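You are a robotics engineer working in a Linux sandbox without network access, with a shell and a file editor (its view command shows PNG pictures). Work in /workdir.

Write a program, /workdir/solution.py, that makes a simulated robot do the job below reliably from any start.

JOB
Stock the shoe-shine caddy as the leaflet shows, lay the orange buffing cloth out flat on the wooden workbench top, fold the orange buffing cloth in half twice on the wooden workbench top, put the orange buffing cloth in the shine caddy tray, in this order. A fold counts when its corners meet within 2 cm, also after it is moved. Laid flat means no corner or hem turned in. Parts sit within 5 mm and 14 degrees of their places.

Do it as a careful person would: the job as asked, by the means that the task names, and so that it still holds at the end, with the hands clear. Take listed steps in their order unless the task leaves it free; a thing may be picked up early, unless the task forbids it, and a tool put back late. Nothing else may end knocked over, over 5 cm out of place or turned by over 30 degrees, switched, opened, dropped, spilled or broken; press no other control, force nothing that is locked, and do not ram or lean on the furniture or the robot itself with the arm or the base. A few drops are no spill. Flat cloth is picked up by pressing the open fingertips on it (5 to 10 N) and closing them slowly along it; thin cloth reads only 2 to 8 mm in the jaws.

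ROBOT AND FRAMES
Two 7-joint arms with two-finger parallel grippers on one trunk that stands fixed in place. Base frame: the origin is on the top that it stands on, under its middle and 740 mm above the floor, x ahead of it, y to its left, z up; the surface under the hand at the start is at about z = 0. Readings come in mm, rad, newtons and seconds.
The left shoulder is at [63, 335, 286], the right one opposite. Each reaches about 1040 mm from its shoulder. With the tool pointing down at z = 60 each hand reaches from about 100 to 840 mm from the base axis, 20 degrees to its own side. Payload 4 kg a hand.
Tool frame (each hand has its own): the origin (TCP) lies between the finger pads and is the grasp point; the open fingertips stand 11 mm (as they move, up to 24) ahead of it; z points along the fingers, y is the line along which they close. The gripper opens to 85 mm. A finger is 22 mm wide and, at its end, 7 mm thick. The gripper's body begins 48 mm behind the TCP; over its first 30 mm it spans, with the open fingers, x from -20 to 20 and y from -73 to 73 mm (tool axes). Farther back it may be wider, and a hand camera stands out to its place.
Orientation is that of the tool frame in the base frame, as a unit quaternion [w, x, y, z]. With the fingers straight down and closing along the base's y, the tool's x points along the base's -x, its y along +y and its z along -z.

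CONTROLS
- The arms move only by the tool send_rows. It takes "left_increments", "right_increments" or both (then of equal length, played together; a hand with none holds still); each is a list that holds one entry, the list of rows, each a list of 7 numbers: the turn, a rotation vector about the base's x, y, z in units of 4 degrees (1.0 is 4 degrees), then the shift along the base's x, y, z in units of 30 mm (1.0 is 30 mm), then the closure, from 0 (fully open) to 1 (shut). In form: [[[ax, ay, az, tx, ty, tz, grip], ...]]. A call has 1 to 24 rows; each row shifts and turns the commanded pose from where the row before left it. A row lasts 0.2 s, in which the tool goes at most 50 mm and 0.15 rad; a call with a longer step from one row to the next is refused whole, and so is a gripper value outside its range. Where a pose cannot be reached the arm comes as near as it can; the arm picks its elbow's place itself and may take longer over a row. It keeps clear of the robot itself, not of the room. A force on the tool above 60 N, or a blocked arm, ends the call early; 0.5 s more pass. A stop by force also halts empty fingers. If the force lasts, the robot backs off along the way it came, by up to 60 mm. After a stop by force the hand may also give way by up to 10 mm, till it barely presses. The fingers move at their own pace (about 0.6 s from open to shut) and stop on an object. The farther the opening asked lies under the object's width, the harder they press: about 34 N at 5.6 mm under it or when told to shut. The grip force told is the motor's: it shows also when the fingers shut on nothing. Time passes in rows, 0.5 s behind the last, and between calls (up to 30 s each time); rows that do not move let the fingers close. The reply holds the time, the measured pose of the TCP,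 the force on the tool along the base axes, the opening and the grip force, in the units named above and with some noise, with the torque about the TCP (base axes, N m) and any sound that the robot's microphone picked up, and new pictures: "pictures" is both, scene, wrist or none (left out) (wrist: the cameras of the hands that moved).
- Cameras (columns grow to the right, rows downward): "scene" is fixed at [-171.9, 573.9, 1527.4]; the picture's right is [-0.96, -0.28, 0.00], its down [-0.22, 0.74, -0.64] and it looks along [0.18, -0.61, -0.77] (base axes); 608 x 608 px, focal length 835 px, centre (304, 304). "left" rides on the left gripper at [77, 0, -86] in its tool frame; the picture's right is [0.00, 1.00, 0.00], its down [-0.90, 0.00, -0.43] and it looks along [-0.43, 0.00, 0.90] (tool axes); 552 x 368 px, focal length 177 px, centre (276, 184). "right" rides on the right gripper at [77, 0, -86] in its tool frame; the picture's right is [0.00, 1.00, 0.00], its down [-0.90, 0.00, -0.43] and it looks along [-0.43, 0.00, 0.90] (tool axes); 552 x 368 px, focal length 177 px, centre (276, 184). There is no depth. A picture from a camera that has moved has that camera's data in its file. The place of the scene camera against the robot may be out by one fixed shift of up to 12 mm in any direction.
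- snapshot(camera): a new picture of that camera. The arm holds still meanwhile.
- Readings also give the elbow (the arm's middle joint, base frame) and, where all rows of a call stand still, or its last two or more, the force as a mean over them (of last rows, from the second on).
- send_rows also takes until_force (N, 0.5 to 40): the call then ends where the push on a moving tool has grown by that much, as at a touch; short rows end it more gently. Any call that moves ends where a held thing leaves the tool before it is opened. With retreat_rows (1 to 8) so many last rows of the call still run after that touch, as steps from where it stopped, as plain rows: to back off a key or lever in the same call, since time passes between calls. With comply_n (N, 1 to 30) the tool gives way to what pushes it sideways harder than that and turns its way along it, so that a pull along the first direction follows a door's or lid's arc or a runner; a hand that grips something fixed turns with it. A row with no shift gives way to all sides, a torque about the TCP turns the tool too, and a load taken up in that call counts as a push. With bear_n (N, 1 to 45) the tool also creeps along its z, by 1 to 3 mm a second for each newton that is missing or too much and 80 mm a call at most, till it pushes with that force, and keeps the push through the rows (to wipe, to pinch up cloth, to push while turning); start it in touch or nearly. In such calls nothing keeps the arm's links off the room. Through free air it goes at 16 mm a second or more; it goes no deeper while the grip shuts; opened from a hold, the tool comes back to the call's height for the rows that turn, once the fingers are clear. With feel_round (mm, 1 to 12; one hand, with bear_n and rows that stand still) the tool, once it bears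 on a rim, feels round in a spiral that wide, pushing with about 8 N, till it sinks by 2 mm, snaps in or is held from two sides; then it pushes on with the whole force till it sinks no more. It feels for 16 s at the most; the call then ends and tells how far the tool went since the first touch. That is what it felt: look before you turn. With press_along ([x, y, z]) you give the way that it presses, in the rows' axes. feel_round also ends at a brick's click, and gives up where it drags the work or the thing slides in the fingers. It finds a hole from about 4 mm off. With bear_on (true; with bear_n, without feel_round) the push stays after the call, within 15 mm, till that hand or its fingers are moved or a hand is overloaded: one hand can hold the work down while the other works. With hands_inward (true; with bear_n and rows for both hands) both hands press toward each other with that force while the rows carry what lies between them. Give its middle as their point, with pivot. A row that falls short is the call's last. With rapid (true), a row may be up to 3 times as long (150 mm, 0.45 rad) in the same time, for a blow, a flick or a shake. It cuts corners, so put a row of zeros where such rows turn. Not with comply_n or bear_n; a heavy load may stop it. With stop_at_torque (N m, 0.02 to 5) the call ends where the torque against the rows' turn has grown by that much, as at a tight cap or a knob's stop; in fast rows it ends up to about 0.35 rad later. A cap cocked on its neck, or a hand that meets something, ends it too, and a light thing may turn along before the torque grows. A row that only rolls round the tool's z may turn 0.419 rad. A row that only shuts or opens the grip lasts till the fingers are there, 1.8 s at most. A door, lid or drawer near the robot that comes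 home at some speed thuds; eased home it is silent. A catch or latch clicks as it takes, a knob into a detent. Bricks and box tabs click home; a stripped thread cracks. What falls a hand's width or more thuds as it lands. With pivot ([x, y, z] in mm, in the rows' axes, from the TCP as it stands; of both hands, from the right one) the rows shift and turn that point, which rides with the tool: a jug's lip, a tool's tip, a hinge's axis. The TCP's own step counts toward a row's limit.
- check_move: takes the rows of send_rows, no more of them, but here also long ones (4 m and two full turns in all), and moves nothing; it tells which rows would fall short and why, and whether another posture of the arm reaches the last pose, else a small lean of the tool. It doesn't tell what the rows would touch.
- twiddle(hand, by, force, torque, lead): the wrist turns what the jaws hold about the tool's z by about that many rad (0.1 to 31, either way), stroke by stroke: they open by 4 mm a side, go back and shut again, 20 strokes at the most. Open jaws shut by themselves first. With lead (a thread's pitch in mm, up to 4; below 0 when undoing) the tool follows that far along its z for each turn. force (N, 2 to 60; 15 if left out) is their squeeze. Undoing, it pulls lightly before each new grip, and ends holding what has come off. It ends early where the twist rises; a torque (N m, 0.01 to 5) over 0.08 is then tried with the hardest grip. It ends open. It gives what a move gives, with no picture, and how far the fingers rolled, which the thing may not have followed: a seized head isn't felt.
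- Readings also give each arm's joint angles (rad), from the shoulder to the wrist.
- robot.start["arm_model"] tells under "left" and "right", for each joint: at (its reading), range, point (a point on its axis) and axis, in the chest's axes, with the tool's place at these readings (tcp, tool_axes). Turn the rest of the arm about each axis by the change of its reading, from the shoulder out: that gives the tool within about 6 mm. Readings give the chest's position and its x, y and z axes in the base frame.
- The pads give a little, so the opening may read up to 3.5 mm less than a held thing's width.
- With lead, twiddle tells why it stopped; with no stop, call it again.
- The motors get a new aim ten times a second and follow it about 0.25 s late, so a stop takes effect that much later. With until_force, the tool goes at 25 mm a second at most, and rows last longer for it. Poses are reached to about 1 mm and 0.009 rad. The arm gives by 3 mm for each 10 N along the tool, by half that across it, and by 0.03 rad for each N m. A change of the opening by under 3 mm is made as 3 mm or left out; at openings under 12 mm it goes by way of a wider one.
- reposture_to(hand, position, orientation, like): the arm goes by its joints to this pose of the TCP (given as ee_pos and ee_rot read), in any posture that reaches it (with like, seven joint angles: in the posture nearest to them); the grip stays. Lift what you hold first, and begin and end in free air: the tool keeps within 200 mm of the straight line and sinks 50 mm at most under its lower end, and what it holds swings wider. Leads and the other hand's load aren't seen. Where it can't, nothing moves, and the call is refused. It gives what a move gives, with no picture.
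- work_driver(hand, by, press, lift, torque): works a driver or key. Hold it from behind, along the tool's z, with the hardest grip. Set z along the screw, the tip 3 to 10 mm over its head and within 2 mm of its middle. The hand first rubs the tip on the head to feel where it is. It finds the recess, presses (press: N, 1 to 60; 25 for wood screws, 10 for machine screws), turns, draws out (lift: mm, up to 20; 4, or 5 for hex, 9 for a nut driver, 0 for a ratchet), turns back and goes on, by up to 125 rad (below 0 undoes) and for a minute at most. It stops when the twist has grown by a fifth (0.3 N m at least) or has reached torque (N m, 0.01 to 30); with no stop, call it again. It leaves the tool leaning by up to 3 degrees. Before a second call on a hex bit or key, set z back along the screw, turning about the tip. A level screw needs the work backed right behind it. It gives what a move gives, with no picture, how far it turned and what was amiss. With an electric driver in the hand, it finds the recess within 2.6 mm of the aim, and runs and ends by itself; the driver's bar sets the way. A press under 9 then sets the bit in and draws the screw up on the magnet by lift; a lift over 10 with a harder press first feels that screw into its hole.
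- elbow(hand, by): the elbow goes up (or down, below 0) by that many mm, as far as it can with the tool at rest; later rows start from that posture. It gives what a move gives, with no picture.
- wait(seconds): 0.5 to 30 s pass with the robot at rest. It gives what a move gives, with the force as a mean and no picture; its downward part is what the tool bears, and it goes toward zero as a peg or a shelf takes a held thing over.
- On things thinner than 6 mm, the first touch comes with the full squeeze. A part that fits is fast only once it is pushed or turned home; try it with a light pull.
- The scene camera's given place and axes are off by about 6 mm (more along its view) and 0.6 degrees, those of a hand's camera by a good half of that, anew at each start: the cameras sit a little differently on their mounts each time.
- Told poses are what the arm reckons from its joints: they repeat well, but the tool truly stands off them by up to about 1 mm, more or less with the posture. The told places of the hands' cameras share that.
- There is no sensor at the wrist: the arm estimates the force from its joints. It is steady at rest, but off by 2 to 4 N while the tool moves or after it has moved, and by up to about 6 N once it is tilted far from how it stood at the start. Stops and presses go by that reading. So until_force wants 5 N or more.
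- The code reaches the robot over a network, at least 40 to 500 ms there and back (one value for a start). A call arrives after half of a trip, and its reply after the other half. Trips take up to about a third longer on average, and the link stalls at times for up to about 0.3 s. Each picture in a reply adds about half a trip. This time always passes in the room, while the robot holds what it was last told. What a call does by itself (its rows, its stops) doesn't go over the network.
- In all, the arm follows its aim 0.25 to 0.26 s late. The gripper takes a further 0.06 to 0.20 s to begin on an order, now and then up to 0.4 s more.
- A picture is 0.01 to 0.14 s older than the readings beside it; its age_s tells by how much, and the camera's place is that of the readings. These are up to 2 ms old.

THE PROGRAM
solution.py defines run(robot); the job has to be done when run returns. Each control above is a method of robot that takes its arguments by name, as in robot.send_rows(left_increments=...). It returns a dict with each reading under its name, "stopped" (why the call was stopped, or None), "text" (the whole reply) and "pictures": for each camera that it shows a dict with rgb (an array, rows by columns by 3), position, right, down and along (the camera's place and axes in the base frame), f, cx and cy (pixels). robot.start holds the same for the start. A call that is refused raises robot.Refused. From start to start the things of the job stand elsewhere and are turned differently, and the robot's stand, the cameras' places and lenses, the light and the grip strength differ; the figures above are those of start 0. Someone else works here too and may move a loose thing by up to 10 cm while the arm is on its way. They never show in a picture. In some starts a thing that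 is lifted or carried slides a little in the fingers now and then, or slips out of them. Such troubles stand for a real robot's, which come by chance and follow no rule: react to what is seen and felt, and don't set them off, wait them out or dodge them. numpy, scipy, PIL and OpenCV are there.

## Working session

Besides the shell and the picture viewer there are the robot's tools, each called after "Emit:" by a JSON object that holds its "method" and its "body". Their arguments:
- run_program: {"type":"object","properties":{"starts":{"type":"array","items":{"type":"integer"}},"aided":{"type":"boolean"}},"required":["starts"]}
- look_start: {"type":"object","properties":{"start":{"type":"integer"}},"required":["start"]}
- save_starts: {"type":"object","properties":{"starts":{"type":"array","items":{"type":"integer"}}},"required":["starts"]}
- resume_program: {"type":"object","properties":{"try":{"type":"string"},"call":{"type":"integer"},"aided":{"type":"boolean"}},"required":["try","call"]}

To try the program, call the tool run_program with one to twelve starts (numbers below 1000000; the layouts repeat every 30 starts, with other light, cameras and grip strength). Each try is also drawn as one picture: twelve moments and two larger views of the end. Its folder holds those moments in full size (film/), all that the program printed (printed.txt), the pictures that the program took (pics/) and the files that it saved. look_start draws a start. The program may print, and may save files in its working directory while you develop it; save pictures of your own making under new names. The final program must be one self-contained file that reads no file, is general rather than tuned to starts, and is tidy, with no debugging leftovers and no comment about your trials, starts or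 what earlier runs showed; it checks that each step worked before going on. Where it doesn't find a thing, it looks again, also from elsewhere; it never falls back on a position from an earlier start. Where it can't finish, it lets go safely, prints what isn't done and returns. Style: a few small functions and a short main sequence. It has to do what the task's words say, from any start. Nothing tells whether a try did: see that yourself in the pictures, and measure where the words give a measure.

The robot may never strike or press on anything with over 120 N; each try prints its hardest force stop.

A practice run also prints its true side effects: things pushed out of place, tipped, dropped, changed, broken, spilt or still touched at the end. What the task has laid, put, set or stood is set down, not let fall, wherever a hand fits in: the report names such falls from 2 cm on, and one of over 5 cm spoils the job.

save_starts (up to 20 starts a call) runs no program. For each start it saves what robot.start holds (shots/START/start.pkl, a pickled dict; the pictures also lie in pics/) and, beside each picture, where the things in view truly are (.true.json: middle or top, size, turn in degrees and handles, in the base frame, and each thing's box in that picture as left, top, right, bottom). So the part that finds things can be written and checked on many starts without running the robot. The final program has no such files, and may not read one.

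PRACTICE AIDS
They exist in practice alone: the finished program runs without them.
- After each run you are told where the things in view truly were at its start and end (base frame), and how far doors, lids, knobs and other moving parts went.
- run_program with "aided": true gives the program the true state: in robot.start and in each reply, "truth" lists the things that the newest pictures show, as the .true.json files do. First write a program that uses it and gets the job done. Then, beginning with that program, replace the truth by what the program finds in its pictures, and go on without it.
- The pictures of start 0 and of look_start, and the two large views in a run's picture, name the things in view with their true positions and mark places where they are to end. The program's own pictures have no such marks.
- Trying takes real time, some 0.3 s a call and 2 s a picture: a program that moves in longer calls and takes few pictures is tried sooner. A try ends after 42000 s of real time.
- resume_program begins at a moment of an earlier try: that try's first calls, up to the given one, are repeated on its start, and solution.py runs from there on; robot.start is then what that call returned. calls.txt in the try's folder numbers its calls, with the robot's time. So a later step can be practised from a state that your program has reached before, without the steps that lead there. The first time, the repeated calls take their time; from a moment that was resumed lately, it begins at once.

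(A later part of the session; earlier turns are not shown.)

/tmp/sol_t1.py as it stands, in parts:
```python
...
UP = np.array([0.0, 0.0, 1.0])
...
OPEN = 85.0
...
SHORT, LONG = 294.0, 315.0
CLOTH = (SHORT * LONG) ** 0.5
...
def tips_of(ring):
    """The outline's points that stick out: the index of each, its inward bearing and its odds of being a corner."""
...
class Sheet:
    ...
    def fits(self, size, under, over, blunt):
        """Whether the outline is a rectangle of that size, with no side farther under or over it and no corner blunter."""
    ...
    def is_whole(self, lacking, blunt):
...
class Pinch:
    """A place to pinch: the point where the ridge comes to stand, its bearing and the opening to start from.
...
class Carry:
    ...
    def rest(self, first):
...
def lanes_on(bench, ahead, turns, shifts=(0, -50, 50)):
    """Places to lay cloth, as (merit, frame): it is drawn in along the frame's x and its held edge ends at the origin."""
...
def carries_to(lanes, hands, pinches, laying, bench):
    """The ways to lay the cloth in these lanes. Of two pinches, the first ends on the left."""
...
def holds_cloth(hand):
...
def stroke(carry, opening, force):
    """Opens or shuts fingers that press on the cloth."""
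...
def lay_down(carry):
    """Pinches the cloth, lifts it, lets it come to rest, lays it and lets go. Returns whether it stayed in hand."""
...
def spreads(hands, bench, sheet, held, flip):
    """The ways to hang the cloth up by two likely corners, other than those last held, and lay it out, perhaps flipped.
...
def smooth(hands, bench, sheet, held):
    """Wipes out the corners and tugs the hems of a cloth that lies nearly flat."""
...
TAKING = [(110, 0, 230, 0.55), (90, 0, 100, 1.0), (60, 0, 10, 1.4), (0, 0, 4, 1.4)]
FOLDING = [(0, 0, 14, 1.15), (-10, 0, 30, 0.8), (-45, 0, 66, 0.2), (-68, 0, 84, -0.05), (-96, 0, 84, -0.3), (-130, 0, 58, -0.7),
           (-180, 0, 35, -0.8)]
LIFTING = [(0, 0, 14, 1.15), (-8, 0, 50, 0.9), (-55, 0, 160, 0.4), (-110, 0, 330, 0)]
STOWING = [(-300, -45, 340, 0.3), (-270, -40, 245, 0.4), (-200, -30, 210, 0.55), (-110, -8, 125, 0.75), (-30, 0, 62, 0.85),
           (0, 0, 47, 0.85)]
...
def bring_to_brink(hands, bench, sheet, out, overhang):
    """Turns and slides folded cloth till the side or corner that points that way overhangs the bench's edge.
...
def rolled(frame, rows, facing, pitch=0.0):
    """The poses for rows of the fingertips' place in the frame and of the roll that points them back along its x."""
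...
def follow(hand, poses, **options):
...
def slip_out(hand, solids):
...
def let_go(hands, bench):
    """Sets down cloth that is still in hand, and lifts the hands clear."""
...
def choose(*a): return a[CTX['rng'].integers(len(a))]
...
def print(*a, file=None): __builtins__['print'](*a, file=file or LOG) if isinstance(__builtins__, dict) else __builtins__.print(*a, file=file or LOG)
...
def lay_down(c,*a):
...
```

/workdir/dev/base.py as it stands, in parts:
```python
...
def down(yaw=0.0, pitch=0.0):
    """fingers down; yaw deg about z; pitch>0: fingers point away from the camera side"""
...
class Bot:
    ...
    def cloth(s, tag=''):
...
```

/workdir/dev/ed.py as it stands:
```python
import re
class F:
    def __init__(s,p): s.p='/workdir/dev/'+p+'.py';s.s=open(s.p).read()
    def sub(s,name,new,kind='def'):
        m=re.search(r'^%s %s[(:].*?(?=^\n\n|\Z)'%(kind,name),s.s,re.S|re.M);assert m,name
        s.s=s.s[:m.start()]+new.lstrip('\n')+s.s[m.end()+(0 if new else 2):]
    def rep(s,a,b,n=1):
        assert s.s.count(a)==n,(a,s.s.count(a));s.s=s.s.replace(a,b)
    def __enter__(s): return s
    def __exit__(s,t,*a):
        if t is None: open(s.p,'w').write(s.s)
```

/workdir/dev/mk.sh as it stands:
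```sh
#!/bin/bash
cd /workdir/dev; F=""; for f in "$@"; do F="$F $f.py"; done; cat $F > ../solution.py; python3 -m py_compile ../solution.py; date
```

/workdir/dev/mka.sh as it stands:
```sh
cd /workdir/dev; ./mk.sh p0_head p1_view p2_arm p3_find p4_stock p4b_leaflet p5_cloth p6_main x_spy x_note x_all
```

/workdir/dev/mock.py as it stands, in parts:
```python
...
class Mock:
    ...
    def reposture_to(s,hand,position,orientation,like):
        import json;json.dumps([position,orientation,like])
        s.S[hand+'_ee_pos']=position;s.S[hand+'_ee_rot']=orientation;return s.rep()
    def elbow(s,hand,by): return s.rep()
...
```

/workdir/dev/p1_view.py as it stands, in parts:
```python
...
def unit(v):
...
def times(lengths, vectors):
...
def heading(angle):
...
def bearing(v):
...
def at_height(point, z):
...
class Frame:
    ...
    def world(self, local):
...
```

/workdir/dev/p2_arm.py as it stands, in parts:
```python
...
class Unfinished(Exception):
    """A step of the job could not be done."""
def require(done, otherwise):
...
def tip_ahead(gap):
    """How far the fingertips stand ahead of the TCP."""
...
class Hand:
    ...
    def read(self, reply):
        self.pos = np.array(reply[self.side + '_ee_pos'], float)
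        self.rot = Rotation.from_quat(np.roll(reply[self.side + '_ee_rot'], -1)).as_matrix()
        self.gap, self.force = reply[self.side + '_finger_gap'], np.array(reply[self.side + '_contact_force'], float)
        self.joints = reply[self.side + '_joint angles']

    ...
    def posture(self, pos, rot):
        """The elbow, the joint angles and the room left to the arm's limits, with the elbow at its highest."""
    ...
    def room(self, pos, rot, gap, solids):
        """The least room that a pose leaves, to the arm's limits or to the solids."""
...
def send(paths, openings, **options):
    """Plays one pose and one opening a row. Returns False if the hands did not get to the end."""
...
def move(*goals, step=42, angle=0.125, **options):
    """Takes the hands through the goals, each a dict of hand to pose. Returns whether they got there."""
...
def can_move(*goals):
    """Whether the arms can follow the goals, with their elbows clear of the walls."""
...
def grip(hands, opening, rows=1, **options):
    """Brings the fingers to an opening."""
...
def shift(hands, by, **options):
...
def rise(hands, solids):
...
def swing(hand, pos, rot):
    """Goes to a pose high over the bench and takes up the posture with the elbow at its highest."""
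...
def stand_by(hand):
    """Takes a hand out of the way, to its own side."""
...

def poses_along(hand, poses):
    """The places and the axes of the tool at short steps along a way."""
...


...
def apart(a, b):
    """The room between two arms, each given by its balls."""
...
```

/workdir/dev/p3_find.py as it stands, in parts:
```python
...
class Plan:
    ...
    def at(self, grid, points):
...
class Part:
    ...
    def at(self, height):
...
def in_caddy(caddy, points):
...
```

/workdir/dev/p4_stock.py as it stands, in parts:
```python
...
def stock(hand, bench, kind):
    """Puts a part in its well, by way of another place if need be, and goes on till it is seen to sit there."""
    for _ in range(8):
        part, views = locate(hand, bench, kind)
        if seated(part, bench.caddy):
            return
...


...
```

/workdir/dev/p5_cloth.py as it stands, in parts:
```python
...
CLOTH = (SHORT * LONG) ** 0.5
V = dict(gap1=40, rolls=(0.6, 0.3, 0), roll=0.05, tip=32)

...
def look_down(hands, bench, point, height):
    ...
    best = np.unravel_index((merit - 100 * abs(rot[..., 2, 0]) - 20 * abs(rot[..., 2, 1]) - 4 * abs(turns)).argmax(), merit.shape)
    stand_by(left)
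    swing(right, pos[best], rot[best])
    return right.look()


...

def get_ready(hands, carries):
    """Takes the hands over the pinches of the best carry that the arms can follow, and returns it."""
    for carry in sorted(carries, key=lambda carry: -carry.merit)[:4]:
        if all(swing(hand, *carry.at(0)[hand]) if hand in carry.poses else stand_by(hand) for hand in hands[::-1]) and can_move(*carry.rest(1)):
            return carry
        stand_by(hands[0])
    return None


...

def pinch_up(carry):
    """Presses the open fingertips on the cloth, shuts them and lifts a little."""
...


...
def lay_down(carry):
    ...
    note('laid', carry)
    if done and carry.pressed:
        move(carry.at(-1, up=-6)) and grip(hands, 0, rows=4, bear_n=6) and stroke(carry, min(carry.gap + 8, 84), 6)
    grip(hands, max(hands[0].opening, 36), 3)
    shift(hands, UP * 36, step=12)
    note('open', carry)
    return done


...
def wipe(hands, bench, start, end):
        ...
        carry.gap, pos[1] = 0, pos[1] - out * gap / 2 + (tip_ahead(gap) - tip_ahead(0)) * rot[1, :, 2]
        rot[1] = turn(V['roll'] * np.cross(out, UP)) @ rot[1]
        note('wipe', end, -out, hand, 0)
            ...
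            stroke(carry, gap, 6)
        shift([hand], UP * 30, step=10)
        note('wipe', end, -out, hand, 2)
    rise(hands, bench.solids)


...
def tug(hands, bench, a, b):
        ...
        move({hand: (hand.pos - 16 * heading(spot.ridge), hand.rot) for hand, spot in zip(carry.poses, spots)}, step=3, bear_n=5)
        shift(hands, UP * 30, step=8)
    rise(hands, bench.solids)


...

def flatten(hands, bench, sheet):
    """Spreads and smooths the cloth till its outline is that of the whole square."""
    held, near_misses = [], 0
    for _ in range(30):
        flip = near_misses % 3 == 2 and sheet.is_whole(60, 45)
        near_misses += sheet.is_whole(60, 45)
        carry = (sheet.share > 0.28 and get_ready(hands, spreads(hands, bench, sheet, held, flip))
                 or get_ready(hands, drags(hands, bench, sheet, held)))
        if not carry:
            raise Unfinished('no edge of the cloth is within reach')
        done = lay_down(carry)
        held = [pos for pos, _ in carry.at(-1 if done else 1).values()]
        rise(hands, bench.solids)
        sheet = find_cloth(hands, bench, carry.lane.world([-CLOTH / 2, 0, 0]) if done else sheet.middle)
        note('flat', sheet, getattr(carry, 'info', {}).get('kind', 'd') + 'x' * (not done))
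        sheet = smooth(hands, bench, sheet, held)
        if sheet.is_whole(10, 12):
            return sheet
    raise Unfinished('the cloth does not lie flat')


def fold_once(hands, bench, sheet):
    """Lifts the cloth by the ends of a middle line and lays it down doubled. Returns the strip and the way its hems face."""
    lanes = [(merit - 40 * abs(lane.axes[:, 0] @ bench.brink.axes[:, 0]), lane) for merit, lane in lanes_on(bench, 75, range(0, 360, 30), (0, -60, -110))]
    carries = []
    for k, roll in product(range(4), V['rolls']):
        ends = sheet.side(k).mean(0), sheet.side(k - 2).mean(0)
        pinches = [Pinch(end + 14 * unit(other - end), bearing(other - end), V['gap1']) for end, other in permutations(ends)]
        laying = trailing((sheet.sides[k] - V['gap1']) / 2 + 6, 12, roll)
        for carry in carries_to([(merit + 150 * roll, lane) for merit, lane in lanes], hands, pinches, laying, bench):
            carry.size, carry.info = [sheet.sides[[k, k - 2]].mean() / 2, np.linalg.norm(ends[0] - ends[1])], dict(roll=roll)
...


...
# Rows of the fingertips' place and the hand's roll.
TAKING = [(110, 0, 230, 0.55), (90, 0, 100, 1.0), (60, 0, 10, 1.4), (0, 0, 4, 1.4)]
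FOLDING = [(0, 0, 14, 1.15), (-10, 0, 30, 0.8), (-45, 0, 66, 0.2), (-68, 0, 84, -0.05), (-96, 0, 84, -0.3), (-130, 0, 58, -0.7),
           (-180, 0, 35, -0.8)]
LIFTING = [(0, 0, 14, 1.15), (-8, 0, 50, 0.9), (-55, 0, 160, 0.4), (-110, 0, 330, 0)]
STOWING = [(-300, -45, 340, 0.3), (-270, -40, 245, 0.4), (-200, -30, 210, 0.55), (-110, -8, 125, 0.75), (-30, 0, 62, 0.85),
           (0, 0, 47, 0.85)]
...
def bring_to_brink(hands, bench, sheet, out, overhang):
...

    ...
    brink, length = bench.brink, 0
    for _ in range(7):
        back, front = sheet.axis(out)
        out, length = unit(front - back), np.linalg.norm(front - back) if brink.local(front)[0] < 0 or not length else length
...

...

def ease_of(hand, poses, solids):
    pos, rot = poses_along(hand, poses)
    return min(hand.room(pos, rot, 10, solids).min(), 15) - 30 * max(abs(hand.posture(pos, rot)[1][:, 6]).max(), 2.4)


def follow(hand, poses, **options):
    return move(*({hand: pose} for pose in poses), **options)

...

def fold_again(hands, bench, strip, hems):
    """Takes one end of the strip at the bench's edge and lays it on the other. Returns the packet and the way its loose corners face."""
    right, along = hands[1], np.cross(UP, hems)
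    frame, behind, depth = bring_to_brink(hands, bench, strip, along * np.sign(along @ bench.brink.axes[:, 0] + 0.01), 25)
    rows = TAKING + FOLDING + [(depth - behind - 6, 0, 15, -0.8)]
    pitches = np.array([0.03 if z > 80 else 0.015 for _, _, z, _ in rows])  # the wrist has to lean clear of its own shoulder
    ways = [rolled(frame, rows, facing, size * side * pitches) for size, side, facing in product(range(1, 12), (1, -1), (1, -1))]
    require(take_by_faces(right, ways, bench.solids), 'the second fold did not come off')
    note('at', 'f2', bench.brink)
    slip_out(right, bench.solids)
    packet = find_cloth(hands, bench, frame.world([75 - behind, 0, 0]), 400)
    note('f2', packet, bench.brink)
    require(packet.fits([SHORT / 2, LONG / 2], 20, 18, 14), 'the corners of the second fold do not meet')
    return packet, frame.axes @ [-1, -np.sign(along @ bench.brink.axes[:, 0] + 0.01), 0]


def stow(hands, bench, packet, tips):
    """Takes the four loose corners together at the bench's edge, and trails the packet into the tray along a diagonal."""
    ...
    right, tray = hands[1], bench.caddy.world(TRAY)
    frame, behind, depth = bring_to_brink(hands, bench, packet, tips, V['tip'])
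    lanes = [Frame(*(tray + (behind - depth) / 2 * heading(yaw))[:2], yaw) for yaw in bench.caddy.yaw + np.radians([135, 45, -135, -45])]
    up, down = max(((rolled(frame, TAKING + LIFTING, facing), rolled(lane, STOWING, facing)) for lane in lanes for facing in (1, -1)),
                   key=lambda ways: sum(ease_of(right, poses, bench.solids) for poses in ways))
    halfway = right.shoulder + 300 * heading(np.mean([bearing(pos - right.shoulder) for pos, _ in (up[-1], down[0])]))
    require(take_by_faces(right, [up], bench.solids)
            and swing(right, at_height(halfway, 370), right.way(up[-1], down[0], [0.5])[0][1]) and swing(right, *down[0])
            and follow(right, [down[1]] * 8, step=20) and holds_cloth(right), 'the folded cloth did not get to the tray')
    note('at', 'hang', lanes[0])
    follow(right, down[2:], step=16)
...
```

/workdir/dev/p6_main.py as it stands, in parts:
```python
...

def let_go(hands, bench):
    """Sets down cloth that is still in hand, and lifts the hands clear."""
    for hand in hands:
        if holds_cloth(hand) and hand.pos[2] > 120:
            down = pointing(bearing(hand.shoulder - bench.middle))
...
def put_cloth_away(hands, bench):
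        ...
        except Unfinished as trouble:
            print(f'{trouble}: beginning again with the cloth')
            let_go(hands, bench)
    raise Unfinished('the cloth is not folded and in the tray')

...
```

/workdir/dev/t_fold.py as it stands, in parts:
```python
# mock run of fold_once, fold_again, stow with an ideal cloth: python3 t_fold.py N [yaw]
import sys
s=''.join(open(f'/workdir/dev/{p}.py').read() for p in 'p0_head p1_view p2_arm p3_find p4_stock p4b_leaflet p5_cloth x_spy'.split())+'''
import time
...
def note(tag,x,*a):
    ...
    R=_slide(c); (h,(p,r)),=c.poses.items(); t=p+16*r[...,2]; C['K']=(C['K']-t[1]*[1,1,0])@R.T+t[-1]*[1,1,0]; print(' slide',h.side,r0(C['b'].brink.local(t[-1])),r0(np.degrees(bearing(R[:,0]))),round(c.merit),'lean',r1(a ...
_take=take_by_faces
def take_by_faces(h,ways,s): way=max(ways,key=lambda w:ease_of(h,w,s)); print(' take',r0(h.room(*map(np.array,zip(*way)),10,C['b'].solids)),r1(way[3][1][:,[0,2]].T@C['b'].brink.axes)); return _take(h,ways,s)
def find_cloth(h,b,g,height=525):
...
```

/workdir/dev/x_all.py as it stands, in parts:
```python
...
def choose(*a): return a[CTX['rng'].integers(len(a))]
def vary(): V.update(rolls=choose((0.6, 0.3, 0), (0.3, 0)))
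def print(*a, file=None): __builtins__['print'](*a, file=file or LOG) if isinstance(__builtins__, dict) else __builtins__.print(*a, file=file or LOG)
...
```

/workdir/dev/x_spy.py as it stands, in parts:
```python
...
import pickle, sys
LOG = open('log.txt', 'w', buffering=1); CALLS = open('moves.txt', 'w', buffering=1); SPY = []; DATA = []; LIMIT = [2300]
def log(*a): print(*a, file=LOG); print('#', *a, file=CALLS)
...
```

```bash
cd /workdir/dev; cat > /tmp/e1.py <<'E'
import sys; sys.path.insert(0,'/workdir/dev')
from ed import F
with F('p2_arm') as f:
    f.rep('''        self.joints = reply[self.side + '_joint angles']''','''        self.joints, self.time = reply[self.side + '_joint angles'], reply['time_s']''')
    f.rep('''def poses_along(hand, poses):''','''def take_places(hands, poses):
    """Swings the hands to their poses or out of the way; if they cannot pass each other, by way of their rests."""
    def go(hand):
        return swing(hand, *poses[hand]) if hand in poses else stand_by(hand)

    order = sorted(hands[::-1], key=lambda hand: hand in poses)
    if all(map(go, order)):
        return True
    for hand in hands + hands:
        stand_by(hand)
    return all(map(go, order))


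def poses_along(hand, poses):''')
with F('p5_cloth') as f:
    f.rep('''    stand_by(left)
    swing(right, pos[best], rot[best])
''','''    take_places(hands, {right: (pos[best], rot[best])})
''')
    f.sub('get_ready','''
def get_ready(hands, carries):
    """Takes the hands over the pinches of the best carry that the arms can follow, and returns it."""
    for carry in sorted(carries, key=lambda carry: -carry.merit)[:8]:
        if take_places(hands, carry.at(0)) and can_move(*carry.rest(1)):
            return carry
    return None
''')
    f.rep('''def pinch_up(carry):''','''def lift_off(hands):
    """Lifts fingertips that have stroked the cloth apart. They come back a little, since stretched cloth clings to them."""
    shift(hands, 7 * UP, step=4)
    middle, opening, shares = np.mean([hand.pos for hand in hands], axis=0), hands[0].opening, np.linspace(0.2, 1, 5)
    gaps = np.maximum(opening - 22 * shares, min(opening, 34))
    send({hand: [(hand.pos + UP * (5 * share + tip_ahead(gap) - tip_ahead(opening)) + 14 * share * (not opening) * unit(middle - hand.pos),
                  hand.rot) for share, gap in zip(shares, gaps)] for hand in hands}, {hand: gaps for hand in hands})
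    shift(hands, 24 * UP, step=8)


def pinch_up(carry):''')
    f.rep('''    if done and carry.pressed:
        move(carry.at(-1, up=-6)) and grip(hands, 0, rows=4, bear_n=6) and stroke(carry, min(carry.gap + 8, 84), 6)
    grip(hands, max(hands[0].opening, 36), 3)
    shift(hands, UP * 36, step=12)
''','''    if done and carry.pressed and move(carry.at(-1, up=-6)) and grip(hands, 0, rows=4, bear_n=6) and stroke(carry, carry.gap + 8, 6):
        lift_off(hands)
    else:
        grip(hands, 36, 3)
        shift(hands, UP * 36, step=12)
''')
    f.rep('''        shift([hand], UP * 30, step=10)
        note('wipe\'''','''        lift_off([hand])
        note('wipe\'''')
    f.rep('''        shift(hands, UP * 30, step=8)
''','''        lift_off(hands)
''')
    f.sub('drags','''
def drags(hands, bench, sheet, held, top_only):
    """The ways to lift a heap by a likely corner, best the one that trailed farthest, and to trail it out.

    A narrow pinch well within the edges takes only the top one of several layers.
    """
    def worth(tip):
        return 100 * tip[2] + min((np.linalg.norm(sheet.ring[tip[0]] - point) for point in held), default=0) / 2

    (depth, gap), found = (42, 36) if top_only else (29, 48), []
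    path = np.array([[-380, 390, 0], [-330, 350, 0], [-200, 200, 0], [-30, 30, 0], [0, 14, 0]])
    for tip in sorted(tips_of(sheet.ring), key=worth, reverse=True)[:4]:
        point = sheet.ring[tip[0]] + depth * heading(tip[1])
        pinch = Pinch(point, tip[1], gap, 0, (-0.8, 0.8), level=18 * in_caddy(bench.caddy, point))
        for carry in carries_to(lanes_on(bench, 160, (90, -90)), hands, [pinch], path, bench):
            carry.merit, carry.pressed = carry.merit + worth(tip), True
            carry.info = dict(kind='D' if top_only else 'd')
            found.append(carry)
    return found
''')
    f.sub('flatten','''
def flatten(hands, bench, sheet):
    """Spreads and smooths the cloth till its outline is that of the whole square.

    A corner that stays turned under is brought to the top by flipping the cloth.
    """
    held, heaps, near_misses = [], 0, 0
    while hands[1].time < PATIENCE:
        heaps, near_misses = (heaps + 1) * (sheet.share < 0.28), near_misses + (sheet.share > 0.72)
        flip = near_misses % 4 == 3 and sheet.share > 0.72
        carry = (not heaps and get_ready(hands, spreads(hands, bench, sheet, held, flip))
                 or get_ready(hands, drags(hands, bench, sheet, held, top_only=heaps % 5 > 2)))
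        require(carry, 'no edge of the cloth is within reach')
        done = lay_down(carry)
        held = [pos for pos, _ in carry.at(-1 if done else 1).values()]
        rise(hands, bench.solids)
        sheet = find_cloth(hands, bench, carry.lane.world([-CLOTH / 2, 0, 0]) if done else sheet.middle)
        note('flat', sheet, carry.info['kind'] + 'x' * (not done))
        sheet = smooth(hands, bench, sheet, held)
        if sheet.is_whole(14, 12):
            return sheet
    raise Unfinished('the cloth does not lie flat')
''')
    f.rep('''V = dict(gap1=40, rolls=(0.6, 0.3, 0), roll=0.05, tip=32)''','''PATIENCE = 6000  # seconds after which no new try at the cloth is begun
V = dict(aside=12, low=True)''')
    f.rep("V['roll']","0.05"); f.rep("V['rolls']","(0.4, 0.2, 0)"); f.rep("V['gap1']","40",2); f.rep("V['tip']","32")
    f.rep("merit + 150 * roll","merit + 200 * roll")
    f.rep("(60, 0, 10, 1.4), (0, 0, 4, 1.4)]","(60, 0, 4, 1.4), (-18, 0, 4, 1.4)]")
    f.rep('''(-130, 0, 58, -0.7),
           (-180, 0, 35, -0.8)]''','''(-124, 0, 54, -0.65),
           (-150, 0, 29, -0.8)]''')
    f.rep("STOWING = [(-300, -45, 340, 0.3), (-270, -40, 245, 0.4)","STOWING = [(-290, -50, 365, 0.3), (-255, -48, 275, 0.4)")
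    f.sub('ease_of','''
def ease_of(hand, poses, solids):
    """The room that a way leaves, less a toll if the wrist comes near its stop or has to go right round."""
    pos, rot = poses_along(hand, poses)
    twist = hand.posture(pos, rot)[1][:, 6]
    return min(hand.room(pos, rot, 10, solids).min(), 15) - 30 * max(*abs(twist), 2.4) - 100 * (np.ptp(twist) > 4.5)
''')
    f.sub('take_by_faces','''
def shut_upward(hand):
    """Shuts the fingers so that the lower tip rises straight up, behind any cloth that droops over it."""
    gaps, lower = np.linspace(OPEN, 0, 15)[1:], -np.sign(hand.rot[2, 1]) * hand.rot[:, 1]
    tips = times(tip_ahead(gaps) - tip_ahead(OPEN), hand.rot[:, 2]) + times((gaps - OPEN) / 2, lower)
    return send({hand: [(hand.pos - at_height(tip, 0), hand.rot) for tip in tips]}, {hand: gaps})


def take_by_faces(hand, ways, solids):
    """Grips the cloth that overhangs the bench, on the easiest of these ways that the arm can follow, and goes that way."""
    hand.opening = OPEN
    for way in sorted(ways, key=lambda way: -ease_of(hand, way, solids))[:5]:
        if swing(hand, *way[0]) and can_move(*({hand: pose} for pose in way[1:])):
            held = follow(hand, way[1:len(TAKING) - 1], step=20)
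            note('at', 'before', CTX['bench'].brink)
            held = follow(hand, way[len(TAKING) - 1:len(TAKING)], step=20) and shut_upward(hand) and holds_cloth(hand)
            note('at', 'grip', CTX['bench'].brink)
            return held and follow(hand, way[len(TAKING):], step=20, angle=0.06) and holds_cloth(hand)
    return False
''')
    f.sub('fold_again','''
def fold_again(hands, bench, strip, hems):
    """Takes one end of the strip at the bench's edge and lays it on the other. Returns the packet and the way its loose corners face."""
    right, hem_side = hands[1], np.sign(hems @ bench.brink.axes[:, 1] + 0.01)
    frame, behind, depth = bring_to_brink(hands, bench, strip, hem_side * np.cross(hems, UP), 25)
    rows = np.add(TAKING + FOLDING + [(depth - behind - 3, 0, 15, -0.8)], [0, V['aside'] * hem_side, 0, 0])
    if not V['low']: rows[-3:-1, [0, 2, 3]] = (-130, 58, -0.7), (-180, 35, -0.8)
    pitches = np.where(rows[:, 2] > 80, 0.03, 0.015)  # the wrist has to lean clear of its own shoulder
    ways = [rolled(frame, rows, facing, size * side * pitches) for size, side, facing in product(range(1, 12), (1, -1), (1, -1))]
    require(take_by_faces(right, ways, bench.solids), 'the second fold did not come off')
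    note('at', 'f2', bench.brink)
    slip_out(right, bench.solids)
    packet = find_cloth(hands, bench, frame.world([75 - behind, 0, 0]), 400)
    note('f2', packet, bench.brink)
    require(packet.fits([SHORT / 2, LONG / 2], 20, 18, 14), 'the corners of the second fold do not meet')
    return packet, frame.axes @ [-1, hem_side, 0]
''')
    f.rep('''    up, down = max(((rolled(frame, TAKING + LIFTING, facing), rolled(lane, STOWING, facing)) for lane in lanes for facing in (1, -1)),
                   key=lambda ways: sum(ease_of(right, poses, bench.solids) for poses in ways))
    halfway = right.shoulder + 300 * heading(np.mean([bearing(pos - right.shoulder) for pos, _ in (up[-1], down[0])]))
    require(take_by_faces(right, [up], bench.solids)
            and swing(right, at_height(halfway, 370), right.way(up[-1], down[0], [0.5])[0][1]) and swing(right, *down[0])
            and follow(right, [down[1]] * 8, step=20) and holds_cloth(right), 'the folded cloth did not get to the tray')
''','''    down = max((rolled(lane, STOWING, facing) for lane in lanes for facing in (1, -1)), key=lambda way: ease_of(right, way, bench.solids))
    require(take_by_faces(right, [rolled(frame, TAKING + LIFTING, facing) for facing in (1, -1)], bench.solids),
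            'the folded cloth did not come up')
    halfway = right.shoulder + 300 * heading(np.mean([bearing(pos - right.shoulder) for pos in (right.pos, down[0][0])]))
    require(swing(right, at_height(halfway, 370), right.way((right.pos, right.rot), down[0], [0.5])[0][1]) and swing(right, *down[0])
            and follow(right, [down[1]] * 8, step=20) and holds_cloth(right), 'the folded cloth did not get to the tray')
''')
with F('p6_main') as f:
    f.rep("    for _ in range(7):\n","    for _ in range(8):\n")
    f.rep('''            print(f'{trouble}: beginning again with the cloth')
            let_go(hands, bench)
''','''            let_go(hands, bench)
            require(hands[1].time < PATIENCE, f'{trouble}, and it is not folded and in the tray')
            print(f'Beginning again, since {trouble}.')
''')
with F('x_all') as f:
    f.rep("V.update(rolls=choose((0.6, 0.3, 0), (0.3, 0)))","pass")
E
python3 /tmp/e1.py; python3 t_fold.py 1 2>&1 | cut -c1-220; python3 t_fold.py 2 2>&1 | cut -c1-220
```

```text
  look 48 [0.0, 0.0, -1.0] [ True  True  True  True]
 carry ['left', 'right'] [-330, 367, 0] 90 {'roll': 0.4} 181
  look 48 [0.0, 0.0, -1.0] [ True  True  True  True]
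cpu 17.048159879
 slide right [-347, 0, 13] 90 50 lean 0.0
  look 40 [0.0, 0.0, -1.0] [ True  True  True  True]
 slide left [-122, -2, 13] 0 40 lean 0.2
  look 35 [0.0, 0.2, -1.0] [ True  True  True  True]
 take [44, 44, 35, 61, 51, 27, 20, 23, 24, 40, 41, 42] [[-0.1, -1.0, -0.0], [-1.0, 0.1, -0.2]]
 at before [-362, -290, 8] [2.8, 1.4, 0.0, 1.3, 0.1, 1.8, -1.3]
 at grip [-364, -232, 8] [2.7, 1.4, 0.0, 1.5, 0.1, 1.6, -1.3]
 at f2 [-362, 65, 32] [0.5, 0.9, 0.0, 2.0, -0.0, 1.1, 1.1]
  look 26 [0.0, 0.0, -1.0] [ True  True  True  True]
 slide left [-196, 0, 13] -133 50 lean 0.0
  look 27 [0.0, 0.0, -1.0] [ True  True  True  True]
 slide left [-74, -2, 13] 0 40 lean 0.2
  look 25 [0.0, 0.0, -1.0] [ True  True  True  True]
 take [46, 43, 38, 61, 51, 40, 32, 14] [[0.0, -1.0, -0.0], [-1.0, -0.0, -0.2]]
 at before [-371, -290, 8] [2.8, 1.4, 0.0, 1.3, 0.1, 1.8, -1.3]
 at grip [-371, -232, 8] [2.8, 1.4, 0.0, 1.5, 0.2, 1.6, -1.3]
 at hang [153, -49, 297] [-1.2, 0.0, 0.0, 2.0, 0.1, 1.1, 0.5]
 at laid [-68, 104, 63] [0.1, 0.8, 0.0, 2.2, 0.3, 1.0, -1.2]
  look 19 [0.0, 0.0, -1.0] [ True False False  True]
Traceback (most recent call last):
  File "/workdir/dev/t_fold.py", line 26, in <module>
    exec(open('/workdir/dev/mock.py').read().replace('/workdir/solution.py','/tmp/sol_r.py'))
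    ~~~~^^^^^^^^^^^^^^^^^^^^^^^^^^^^^^^^^^^^^^^^^^^^^^^^^^^^^^^^^^^^^^^^^^^^^^^^^^^^^^^^^^^^^
  File "<string>", line 39, in <module>
  File "/tmp/sol_r.py", line 1860, in run
    r=fold_once(hands,b,find_cloth(hands,b,b.middle)); print('cpu',time.process_time()-t); stow(hands,b,*fold_again(hands,b,*r)); print('cpu',time.process_time()-t)
                                                                                           ~~~~^^^^^^^^^^^^^^^^^^^^^^^^^^^^^^^^^
  File "/tmp/sol_r.py", line 1796, in stow
    require(inside and packet.fits([SHORT / 2, LONG / 2], 24, 18, 14), 'the cloth does not lie neatly in the tray')
    ~~~~~~~^^^^^^^^^^^^^^^^^^^^^^^^^^^^^^^^^^^^^^^^^^^^^^^^^^^^^^^^^^^^^^^^^^^^^^^^^^^^^^^^^^^^^^^^^^^^^^^^^^^^^^^^
  File "/tmp/sol_r.py", line 211, in require
    raise Unfinished(otherwise)
<run_path>.Unfinished: the cloth does not lie neatly in the tray
  look 49 [0.0, 0.0, -1.0] [ True  True  True  True]
 carry ['left', 'right'] [-263, 335, 0] 30 {'roll': 0.4} 186
  look 48 [0.0, 0.0, -1.0] [ True  True  True  True]
cpu 15.836030885
 slide left [-347, 0, 13] -30 50 lean 0.0
  look 40 [0.0, 0.0, -1.0] [ True  True  True  True]
 slide right [-122, 3, 12] 0 13 lean 0.4
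  look 20 [-0.0, 0.0, -1.0] [ True  True  True  True]
 take [44, 44, 33, 61, 51, 41, 21, 20, 19, 37, 40, 40] [[-0.1, 1.0, -0.0], [-1.0, -0.1, -0.2]]
 at before [-248, -291, 8] [-2.0, 1.4, 0.0, 1.3, -0.1, 1.8, 1.3]
 at grip [-247, -232, 8] [-1.9, 1.4, 0.0, 1.5, -0.1, 1.6, 1.3]
 at f2 [-248, 65, 32] [0.3, 0.9, 0.0, 2.0, 0.0, 1.1, -1.1]
  look 27 [-0.0, 0.0, -1.0] [ True  True  True  True]
 slide right [-201, -2, 12] 67 7 lean 0.6
  look 28 [-0.0, 0.0, -1.0] [ True  True  True  True]
 slide left [-201, -2, 13] 67 15 lean 0.2
  look 27 [-0.0, 0.0, -1.0] [ True  True  True  True]
 slide right [-74, 3, 12] 0 14 lean 0.4
  look 28 [-0.0, 0.0, -1.0] [ True  True  True  True]
 take [46, 43, 33, 61, 51, 41, 57, 16] [[-0.0, 1.0, 0.0], [-1.0, -0.0, -0.2]]
 at before [-239, -291, 8] [-2.0, 1.4, 0.0, 1.3, -0.2, 1.8, 1.3]
 at grip [-239, -233, 8] [-2.0, 1.4, 0.0, 1.5, -0.2, 1.6, 1.3]
 at hang [153, -49, 297] [-0.5, 0.5, 0.0, 1.4, 0.1, 1.1, 0.7]
 at laid [-68, 104, 63] [0.3, 0.8, 0.0, 2.0, 0.9, 1.0, -1.0]
  look 56 [0.0, 0.0, -1.0] [ True  True False False]
Traceback (most recent call last):
  File "/workdir/dev/t_fold.py", line 26, in <module>
    exec(open('/workdir/dev/mock.py').read().replace('/workdir/solution.py','/tmp/sol_r.py'))
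    ~~~~^^^^^^^^^^^^^^^^^^^^^^^^^^^^^^^^^^^^^^^^^^^^^^^^^^^^^^^^^^^^^^^^^^^^^^^^^^^^^^^^^^^^^
  File "<string>", line 39, in <module>
  File "/tmp/sol_r.py", line 1860, in run
    r=fold_once(hands,b,find_cloth(hands,b,b.middle)); print('cpu',time.process_time()-t); stow(hands,b,*fold_again(hands,b,*r)); print('cpu',time.process_time()-t)
                                                                                           ~~~~^^^^^^^^^^^^^^^^^^^^^^^^^^^^^^^^^
  File "/tmp/sol_r.py", line 1796, in stow
    require(inside and packet.fits([SHORT / 2, LONG / 2], 24, 18, 14), 'the cloth does not lie neatly in the tray')
    ~~~~~~~^^^^^^^^^^^^^^^^^^^^^^^^^^^^^^^^^^^^^^^^^^^^^^^^^^^^^^^^^^^^^^^^^^^^^^^^^^^^^^^^^^^^^^^^^^^^^^^^^^^^^^^^
  File "/tmp/sol_r.py", line 211, in require
    raise Unfinished(otherwise)
<run_path>.Unfinished: the cloth does not lie neatly in the tray
```

```bash
cd /workdir/dev; sed -i 's/LIMIT = \[2300\]/LIMIT = [2800]/' x_spy.py; cat >> x_all.py <<'E'
_put = put_cloth_away
def put_cloth_away(hands, bench):
    _put(hands, bench); log('DONE', SPY[0].t)
    if SPY[0].t < 1900: _put(hands, bench); log('DONE again', SPY[0].t)
E
cat t_all.py | head -30; timeout 500 python3 t_all.py 2 2>&1 | tail -5 | cut -c1-200; tail -12 /tmp/mock/log.txt | cut -c1-200
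```

```text
# whole-run smoke test of solution.py with an ideal cloth: python3 t_all.py N [stock]
import sys
s=open('/workdir/solution.py').read()+'''
import time,os,sys
C={'n':0}
def _rect(F,a,b,w): C['K']=F.world([[a,-w,3],[b,-w,3],[b,w,3],[a,w,3]])
_lay,_slide,_take,_stock=lay_down,slide,take_by_faces,stock
def lay_down(c,*a):
    r=_lay(c,*a); C['n']+=1; n=C['n']
    if hasattr(c,'size'): _rect(c.lane,14-c.size[0],14,c.size[1]/2*(0.8 if not C.get('bad') else 1)); C['bad']=1
    else: _rect(c.lane,*((-260,0,80) if n==1 else (-270,17,138) if n==2 else (-298,17,147)))
    return r
def slide(c):
    R=_slide(c); (h,(p,r)),=c.poses.items(); t=p+16*r[...,2]; C['K']=(C['K']-t[1]*[1,1,0])@R.T+t[-1]*[1,1,0]; return R
def take_by_faces(h,*a): _rect(C['b'].brink,-269,-124,77); return _take(h,*a)
def find_cloth(h,b,g,height=525):
    C['b']=b; look_down(h,b,g,height)
    if 'K' not in C: _rect(Frame(*b.caddy.world([-370,140,0])[:2],b.caddy.yaw+1.5),-150,0,80)
    if g[2]==18: _rect(Frame(*g[:2],b.caddy.yaw),-75,75,75)
    K=C['K']; return Sheet(np.concatenate([np.linspace(K[k-1],K[k],120,endpoint=False) for k in range(4)]))
def look_for_leaflet(h,b,g): b.furnish(g,b.parts)
def stock(h,b,k):
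    if len(sys.argv)>2 and not C.get('st'):
        C['st']=1; os.environ['GAP']='53'
        try: _stock(h,b,k)
        finally: os.environ['GAP']='3'
    b.furnish(b.leaflet,[Part(k,b.caddy.world(k.well),UP) for k in KINDS])
'''
n=sys.argv[1]; open(f'/tmp/sol_t{n}.py','w').write(s)
exec(open('/workdir/dev/mock.py').read().replace('/workdir/solution.py',f'/tmp/sol_t{n}.py').replace('/tmp/mock','/tmp/mock'+n))
13 slid t231 share 0.24 sides [145, 154, 145, 154] blunt [0, 0, 0, 0] rag 0 | op
14 f3 t246 share 0.24 sides [150, 150, 150, 150] blunt [0, 0, 0, 0] rag 0 | open
The caddy is stocked, and the folded cloth lies in its tray.
end 257
```

```bash
cd /workdir/dev; bash mka.sh; (timeout 550 python3 t_all.py 1 stock 2>&1 | tail -3 &  timeout 550 python3 t_all.py 2 2>&1 | tail -3; wait); cut -c1-130 /tmp/mock2/log.txt | head -40;  tail -5 /tmp/mock2/log.txt | cut -c1-130; tail -4 /tmp/mock1/log.txt | cut -c1-130
```

```text
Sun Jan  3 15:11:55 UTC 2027
The caddy is stocked, and the folded cloth lies in its tray.
end 681

Not done: the cloth is not folded and in the tray.
end 747

brink [-242.0, -206.8, 0.0] [1.0]
  carry t39 l lane [-328, 458] 90 m 61 d gaps [3.0]
1 d t52 share 0.45 | open 0.25 top 61 [92, 160, 85, 117] 
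  carry t60 rl lane [-328, 118] -90 m 380 s 2.7 False gaps [3.0, 3.0]
2 s t76 share 0.86 sides [276, 287, 276, 287] blunt [0, 0, 0, 0] rag 0 | open 0.25 top 61 [92, 160, 85, 117] [1, 13, 10, 1]
  wipe r 1 [68, 172, 13] [68, 172, 13] gap 50.0
3 w t89 share 0.86 sides [276, 287, 276, 287] blunt [0, 0, 0, 0] rag 0 | open 0.25 top 61 [92, 160, 85, 117] [1, 13, 10, 1]
4 t t97 share 0.86 sides [276, 287, 276, 287] blunt [0, 0, 0, 0] rag 0 | open 0.25 top 61 [92, 160, 85, 117] [1, 13, 10, 1]
  carry t108 l lane [-328, 458] 90 m 200 d gaps [3.0]
5 d t122 share 1.00 sides [294, 315, 294, 315] blunt [0, 0, 0, 0] rag 0 | open 0.25 top 61 [92, 160, 85, 117] [1, 13, 10, 1]
  carry t128 rl lane [-402, 298] -180 m 201 0.4 gaps [3.0, 3.0]
6 f1 t137 share 0.40 sides [147, 252, 147, 252] blunt [0, 0, 0, 0] rag 0 | open 0.25 top 61 [[11, 226, 1], [-58, 285, 13], [17, 14
Beginning again, since the corners of the first fold do not meet.
  carry t146 rl lane [-328, 168] -90 m 368 s 2.6 False gaps [3.0, 3.0]
7 s t162 share 1.00 sides [294, 315, 294, 315] blunt [0, 0, 0, 0] rag 0 | open 0.25 top 61 [92, 160, 85, 117] [1, 13, 10, 1]
  carry t172 lr lane [-263, 335] 30 m 184 0.4 gaps [3.0, 3.0]
8 f1 t181 share 0.50 sides [147, 315, 147, 315] blunt [0, 0, 0, 0] rag 0 | open 0.25 top 61 [[-262, -152, 1], [-232, -239, 13], [-
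9 slid t192 share 0.50 sides [147, 315, 147, 315] blunt [0, 0, 0, 0] rag 0 | open 0.25 top 61 [[-279, -171, 1], [-220, -102, 13], 
10 slid t204 share 0.50 sides [147, 315, 147, 315] blunt [0, 0, 0, 0] rag 0 | open 0.25 top 61 [[-279, -171, 1], [-220, -102, 13],
  at before [64, -9, 4] [[-279, -171, 1], [-220, -102, 13], [-360, -177, 10], [-353, -261, 1]] 208 85.0
  at grip [6, -7, 4] [[-279, -171, 1], [-220, -102, 13], [-360, -177, 10], [-353, -261, 1]] 208 3.0
  at f2 [-272, -9, 15] [[-279, -171, 1], [-220, -102, 13], [-360, -177, 10], [-353, -261, 1]] 208 3.0
11 f2 t215 share 0.24 sides [154, 145, 154, 145] blunt [0, 0, 0, 0] rag 0 | open 0.25 top 61 [[-279, -171, 1], [-220, -102, 13], [
caddy 221 [[-0.0, 2.2, 0.0], [0.5, 2.7, 0.0]] 0.44 [-0.4, 2.8]
caddy 227 [[0.6, -0.3, -0.0], [0.3, -0.5, -0.0]] 0.65 [0.4, -0.5]
12 slid t236 share 0.24 sides [145, 154, 145, 154] blunt [0, 0, 0, 0] rag 0 | open 0.25 top 61 [[-279, -171, 1], [-220, -102, 13],
13 slid t247 share 0.24 sides [145, 154, 145, 154] blunt [0, 0, 0, 0] rag 0 | open 0.25 top 61 [[-279, -171, 1], [-220, -102, 13],
14 slid t259 share 0.24 sides [145, 154, 145, 154] blunt [0, 0, 0, 0] rag 0 | open 0.25 top 61 [[-279, -171, 1], [-220, -102, 13],
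  at before [64, 3, 4] [[-279, -171, 1], [-220, -102, 13], [-360, -177, 10], [-353, -261, 1]] 208 85.0
  at grip [6, 3, 4] [[-279, -171, 1], [-220, -102, 13], [-360, -177, 10], [-353, -261, 1]] 208 3.0
  at hang [-255, -48, 275] [[240, 268, 1], [149, 261, 13], [302, 215, 10], [356, 279, 1]] 208 3.0
  at laid [0, 0, 47] [[240, 268, 1], [149, 261, 13], [302, 215, 10], [356, 279, 1]] 208 3.0
15 f3 t274 share 0.24 sides [154, 145, 154, 145] blunt [0, 0, 0, 0] rag 0 | open 0.25 top 61 [[240, 268, 1], [149, 261, 13], [302,
Beginning again, since the cloth does not lie neatly in the tray.
  carry t281 l lane [-329, 457] 90 m 64 d gaps [3.0]
16 d t294 share 1.00 sides [294, 315, 294, 315] blunt [0, 0, 0, 0] rag 0 | open 0.25 top 61 [92, 160, 85, 117] [1, 13, 10, 1]
  carry t300 rl lane [-404, 297] -180 m 201 0.4 gaps [3.0, 3.0]
17 f1 t309 share 0.50 sides [147, 315, 147, 315] blunt [0, 0, 0, 0] rag 0 | open 0.25 top 61 [[11, 226, 1], [-58, 285, 13], [17, 1
18 slid t321 share 0.50 sides [147, 315, 147, 315] blunt [0, 0, 0, 0] rag 0 | open 0.25 top 61 [[-279, -171, 1], [-220, -102, 13],
  at before [64, 15, 4] [[-279, -171, 1], [-220, -102, 13], [-360, -177, 10], [-353, -261, 1]] 208 85.0
caddy 722 [[-0.4, 2.4, 0.0], [-0.2, 2.7, 0.0]] 0.44 [-0.5, 2.8]
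caddy 728 [[0.3, -0.3, 0.0], [0.0, -0.6, 0.0]] 0.65 [0.5, -0.5]
Beginning again, since the folded cloth is out of reach.
Not done: the cloth is not folded and in the tray.
end 747
30 f3 t670 share 0.24 sides [150, 150, 150, 150] blunt [0, 0, 0, 0] rag 0 | open 0.23 top 70 [[212, 268, 1], [122, 253, 11], [258,
DONE again 670
The caddy is stocked, and the folded cloth lies in its tray.
end 681
```

```bash
cd /workdir/dev; sed -i "s/s.S\[hand+'_ee_rot'\]=orientation;return/s.S[hand+'_ee_rot']=orientation;s.S[hand+'_joint angles']=like;return/" mock.py; sed -i 's/if g\[2\]==18:/if abs(g[2]-18)<.01:/' t_all.py; timeout 550 python3 t_all.py 2 2>&1 | tail -3; grep -v "^  at\|slid" /tmp/mock2/log.txt | cut -c1-90 | head -40
```

```text
The caddy is stocked, and the folded cloth lies in its tray.
end 378

brink [-242.0, -206.8, 0.0] [1.0]
  carry t37 l lane [-328, 458] 90 m 67 d gaps [3.0]
1 d t50 share 0.45 | open 0.25 top 61 [92, 160, 85, 117] 
  carry t56 lr lane [-328, 428] 90 m 400 s 2.7 False gaps [3.0, 3.0]
2 s t71 share 0.86 sides [276, 287, 276, 287] blunt [0, 0, 0, 0] rag 0 | open 0.25 top 61 
  wipe r 2 [393, 36, 10] [393, 36, 10] gap 49.99999999999993
  wipe l 2 [266, -168, 10] [266, -168, 10] gap 50.0
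3 w t90 share 0.86 sides [276, 287, 276, 287] blunt [0, 0, 0, 0] rag 0 | open 0.25 top 61 
4 t t101 share 0.86 sides [276, 287, 276, 287] blunt [0, 0, 0, 0] rag 0 | open 0.25 top 61
  carry t107 rl lane [-328, 168] -90 m 428 s 2.9 False gaps [3.0, 3.0]
5 s t122 share 1.00 sides [294, 315, 294, 315] blunt [0, 0, 0, 0] rag 0 | open 0.25 top 61
  carry t128 rl lane [-402, 298] -180 m 207 0.4 gaps [3.0, 3.0]
6 f1 t136 share 0.40 sides [147, 252, 147, 252] blunt [0, 0, 0, 0] rag 0 | open 0.25 top 6
Beginning again, since the corners of the first fold do not meet.
  carry t143 lr lane [-328, 428] 90 m 387 s 2.6 False gaps [3.0, 3.0]
7 s t158 share 1.00 sides [294, 315, 294, 315] blunt [0, 0, 0, 0] rag 0 | open 0.25 top 61
  carry t164 rl lane [-402, 298] -180 m 209 0.4 gaps [3.0, 3.0]
8 f1 t172 share 0.50 sides [147, 315, 147, 315] blunt [0, 0, 0, 0] rag 0 | open 0.25 top 6
10 f2 t194 share 0.24 sides [154, 145, 154, 145] blunt [0, 0, 0, 0] rag 0 | open 0.25 top 
caddy 200 [[-0.0, 2.2, 0.0], [0.5, 2.7, 0.0]] 0.44 [-0.4, 2.8]
caddy 206 [[0.6, -0.3, -0.0], [0.3, -0.5, -0.0]] 0.65 [0.4, -0.5]
14 f3 t253 share 0.24 sides [150, 150, 150, 150] blunt [0, 0, 0, 0] rag 0 | open 0.25 top 
DONE 253
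brink [-242.4, -207.4, 0.0] [1.0]
  carry t260 r lane [-329, 457] 90 m 45 d gaps [3.0]
15 d t272 share 1.00 sides [294, 315, 294, 315] blunt [0, 0, 0, 0] rag 0 | open 0.25 top 6
  carry t278 rl lane [-404, 297] -180 m 201 0.4 gaps [3.0, 3.0]
16 f1 t286 share 0.50 sides [147, 315, 147, 315] blunt [0, 0, 0, 0] rag 0 | open 0.25 top 
18 f2 t308 share 0.24 sides [154, 145, 154, 145] blunt [0, 0, 0, 0] rag 0 | open 0.25 top 
caddy 314 [[-0.7, 2.6, 0.0], [-0.1, 3.2, 0.0]] 0.44 [-0.4, 2.7]
caddy 320 [[-0.3, 0.3, 0.0], [0.0, 0.6, 0.0]] 0.65 [0.0, 0.1]
22 f3 t367 share 0.24 sides [150, 150, 150, 150] blunt [0, 0, 0, 0] rag 0 | open 0.25 top 
DONE again 367
The caddy is stocked, and the folded cloth lies in its tray.
end 378
```

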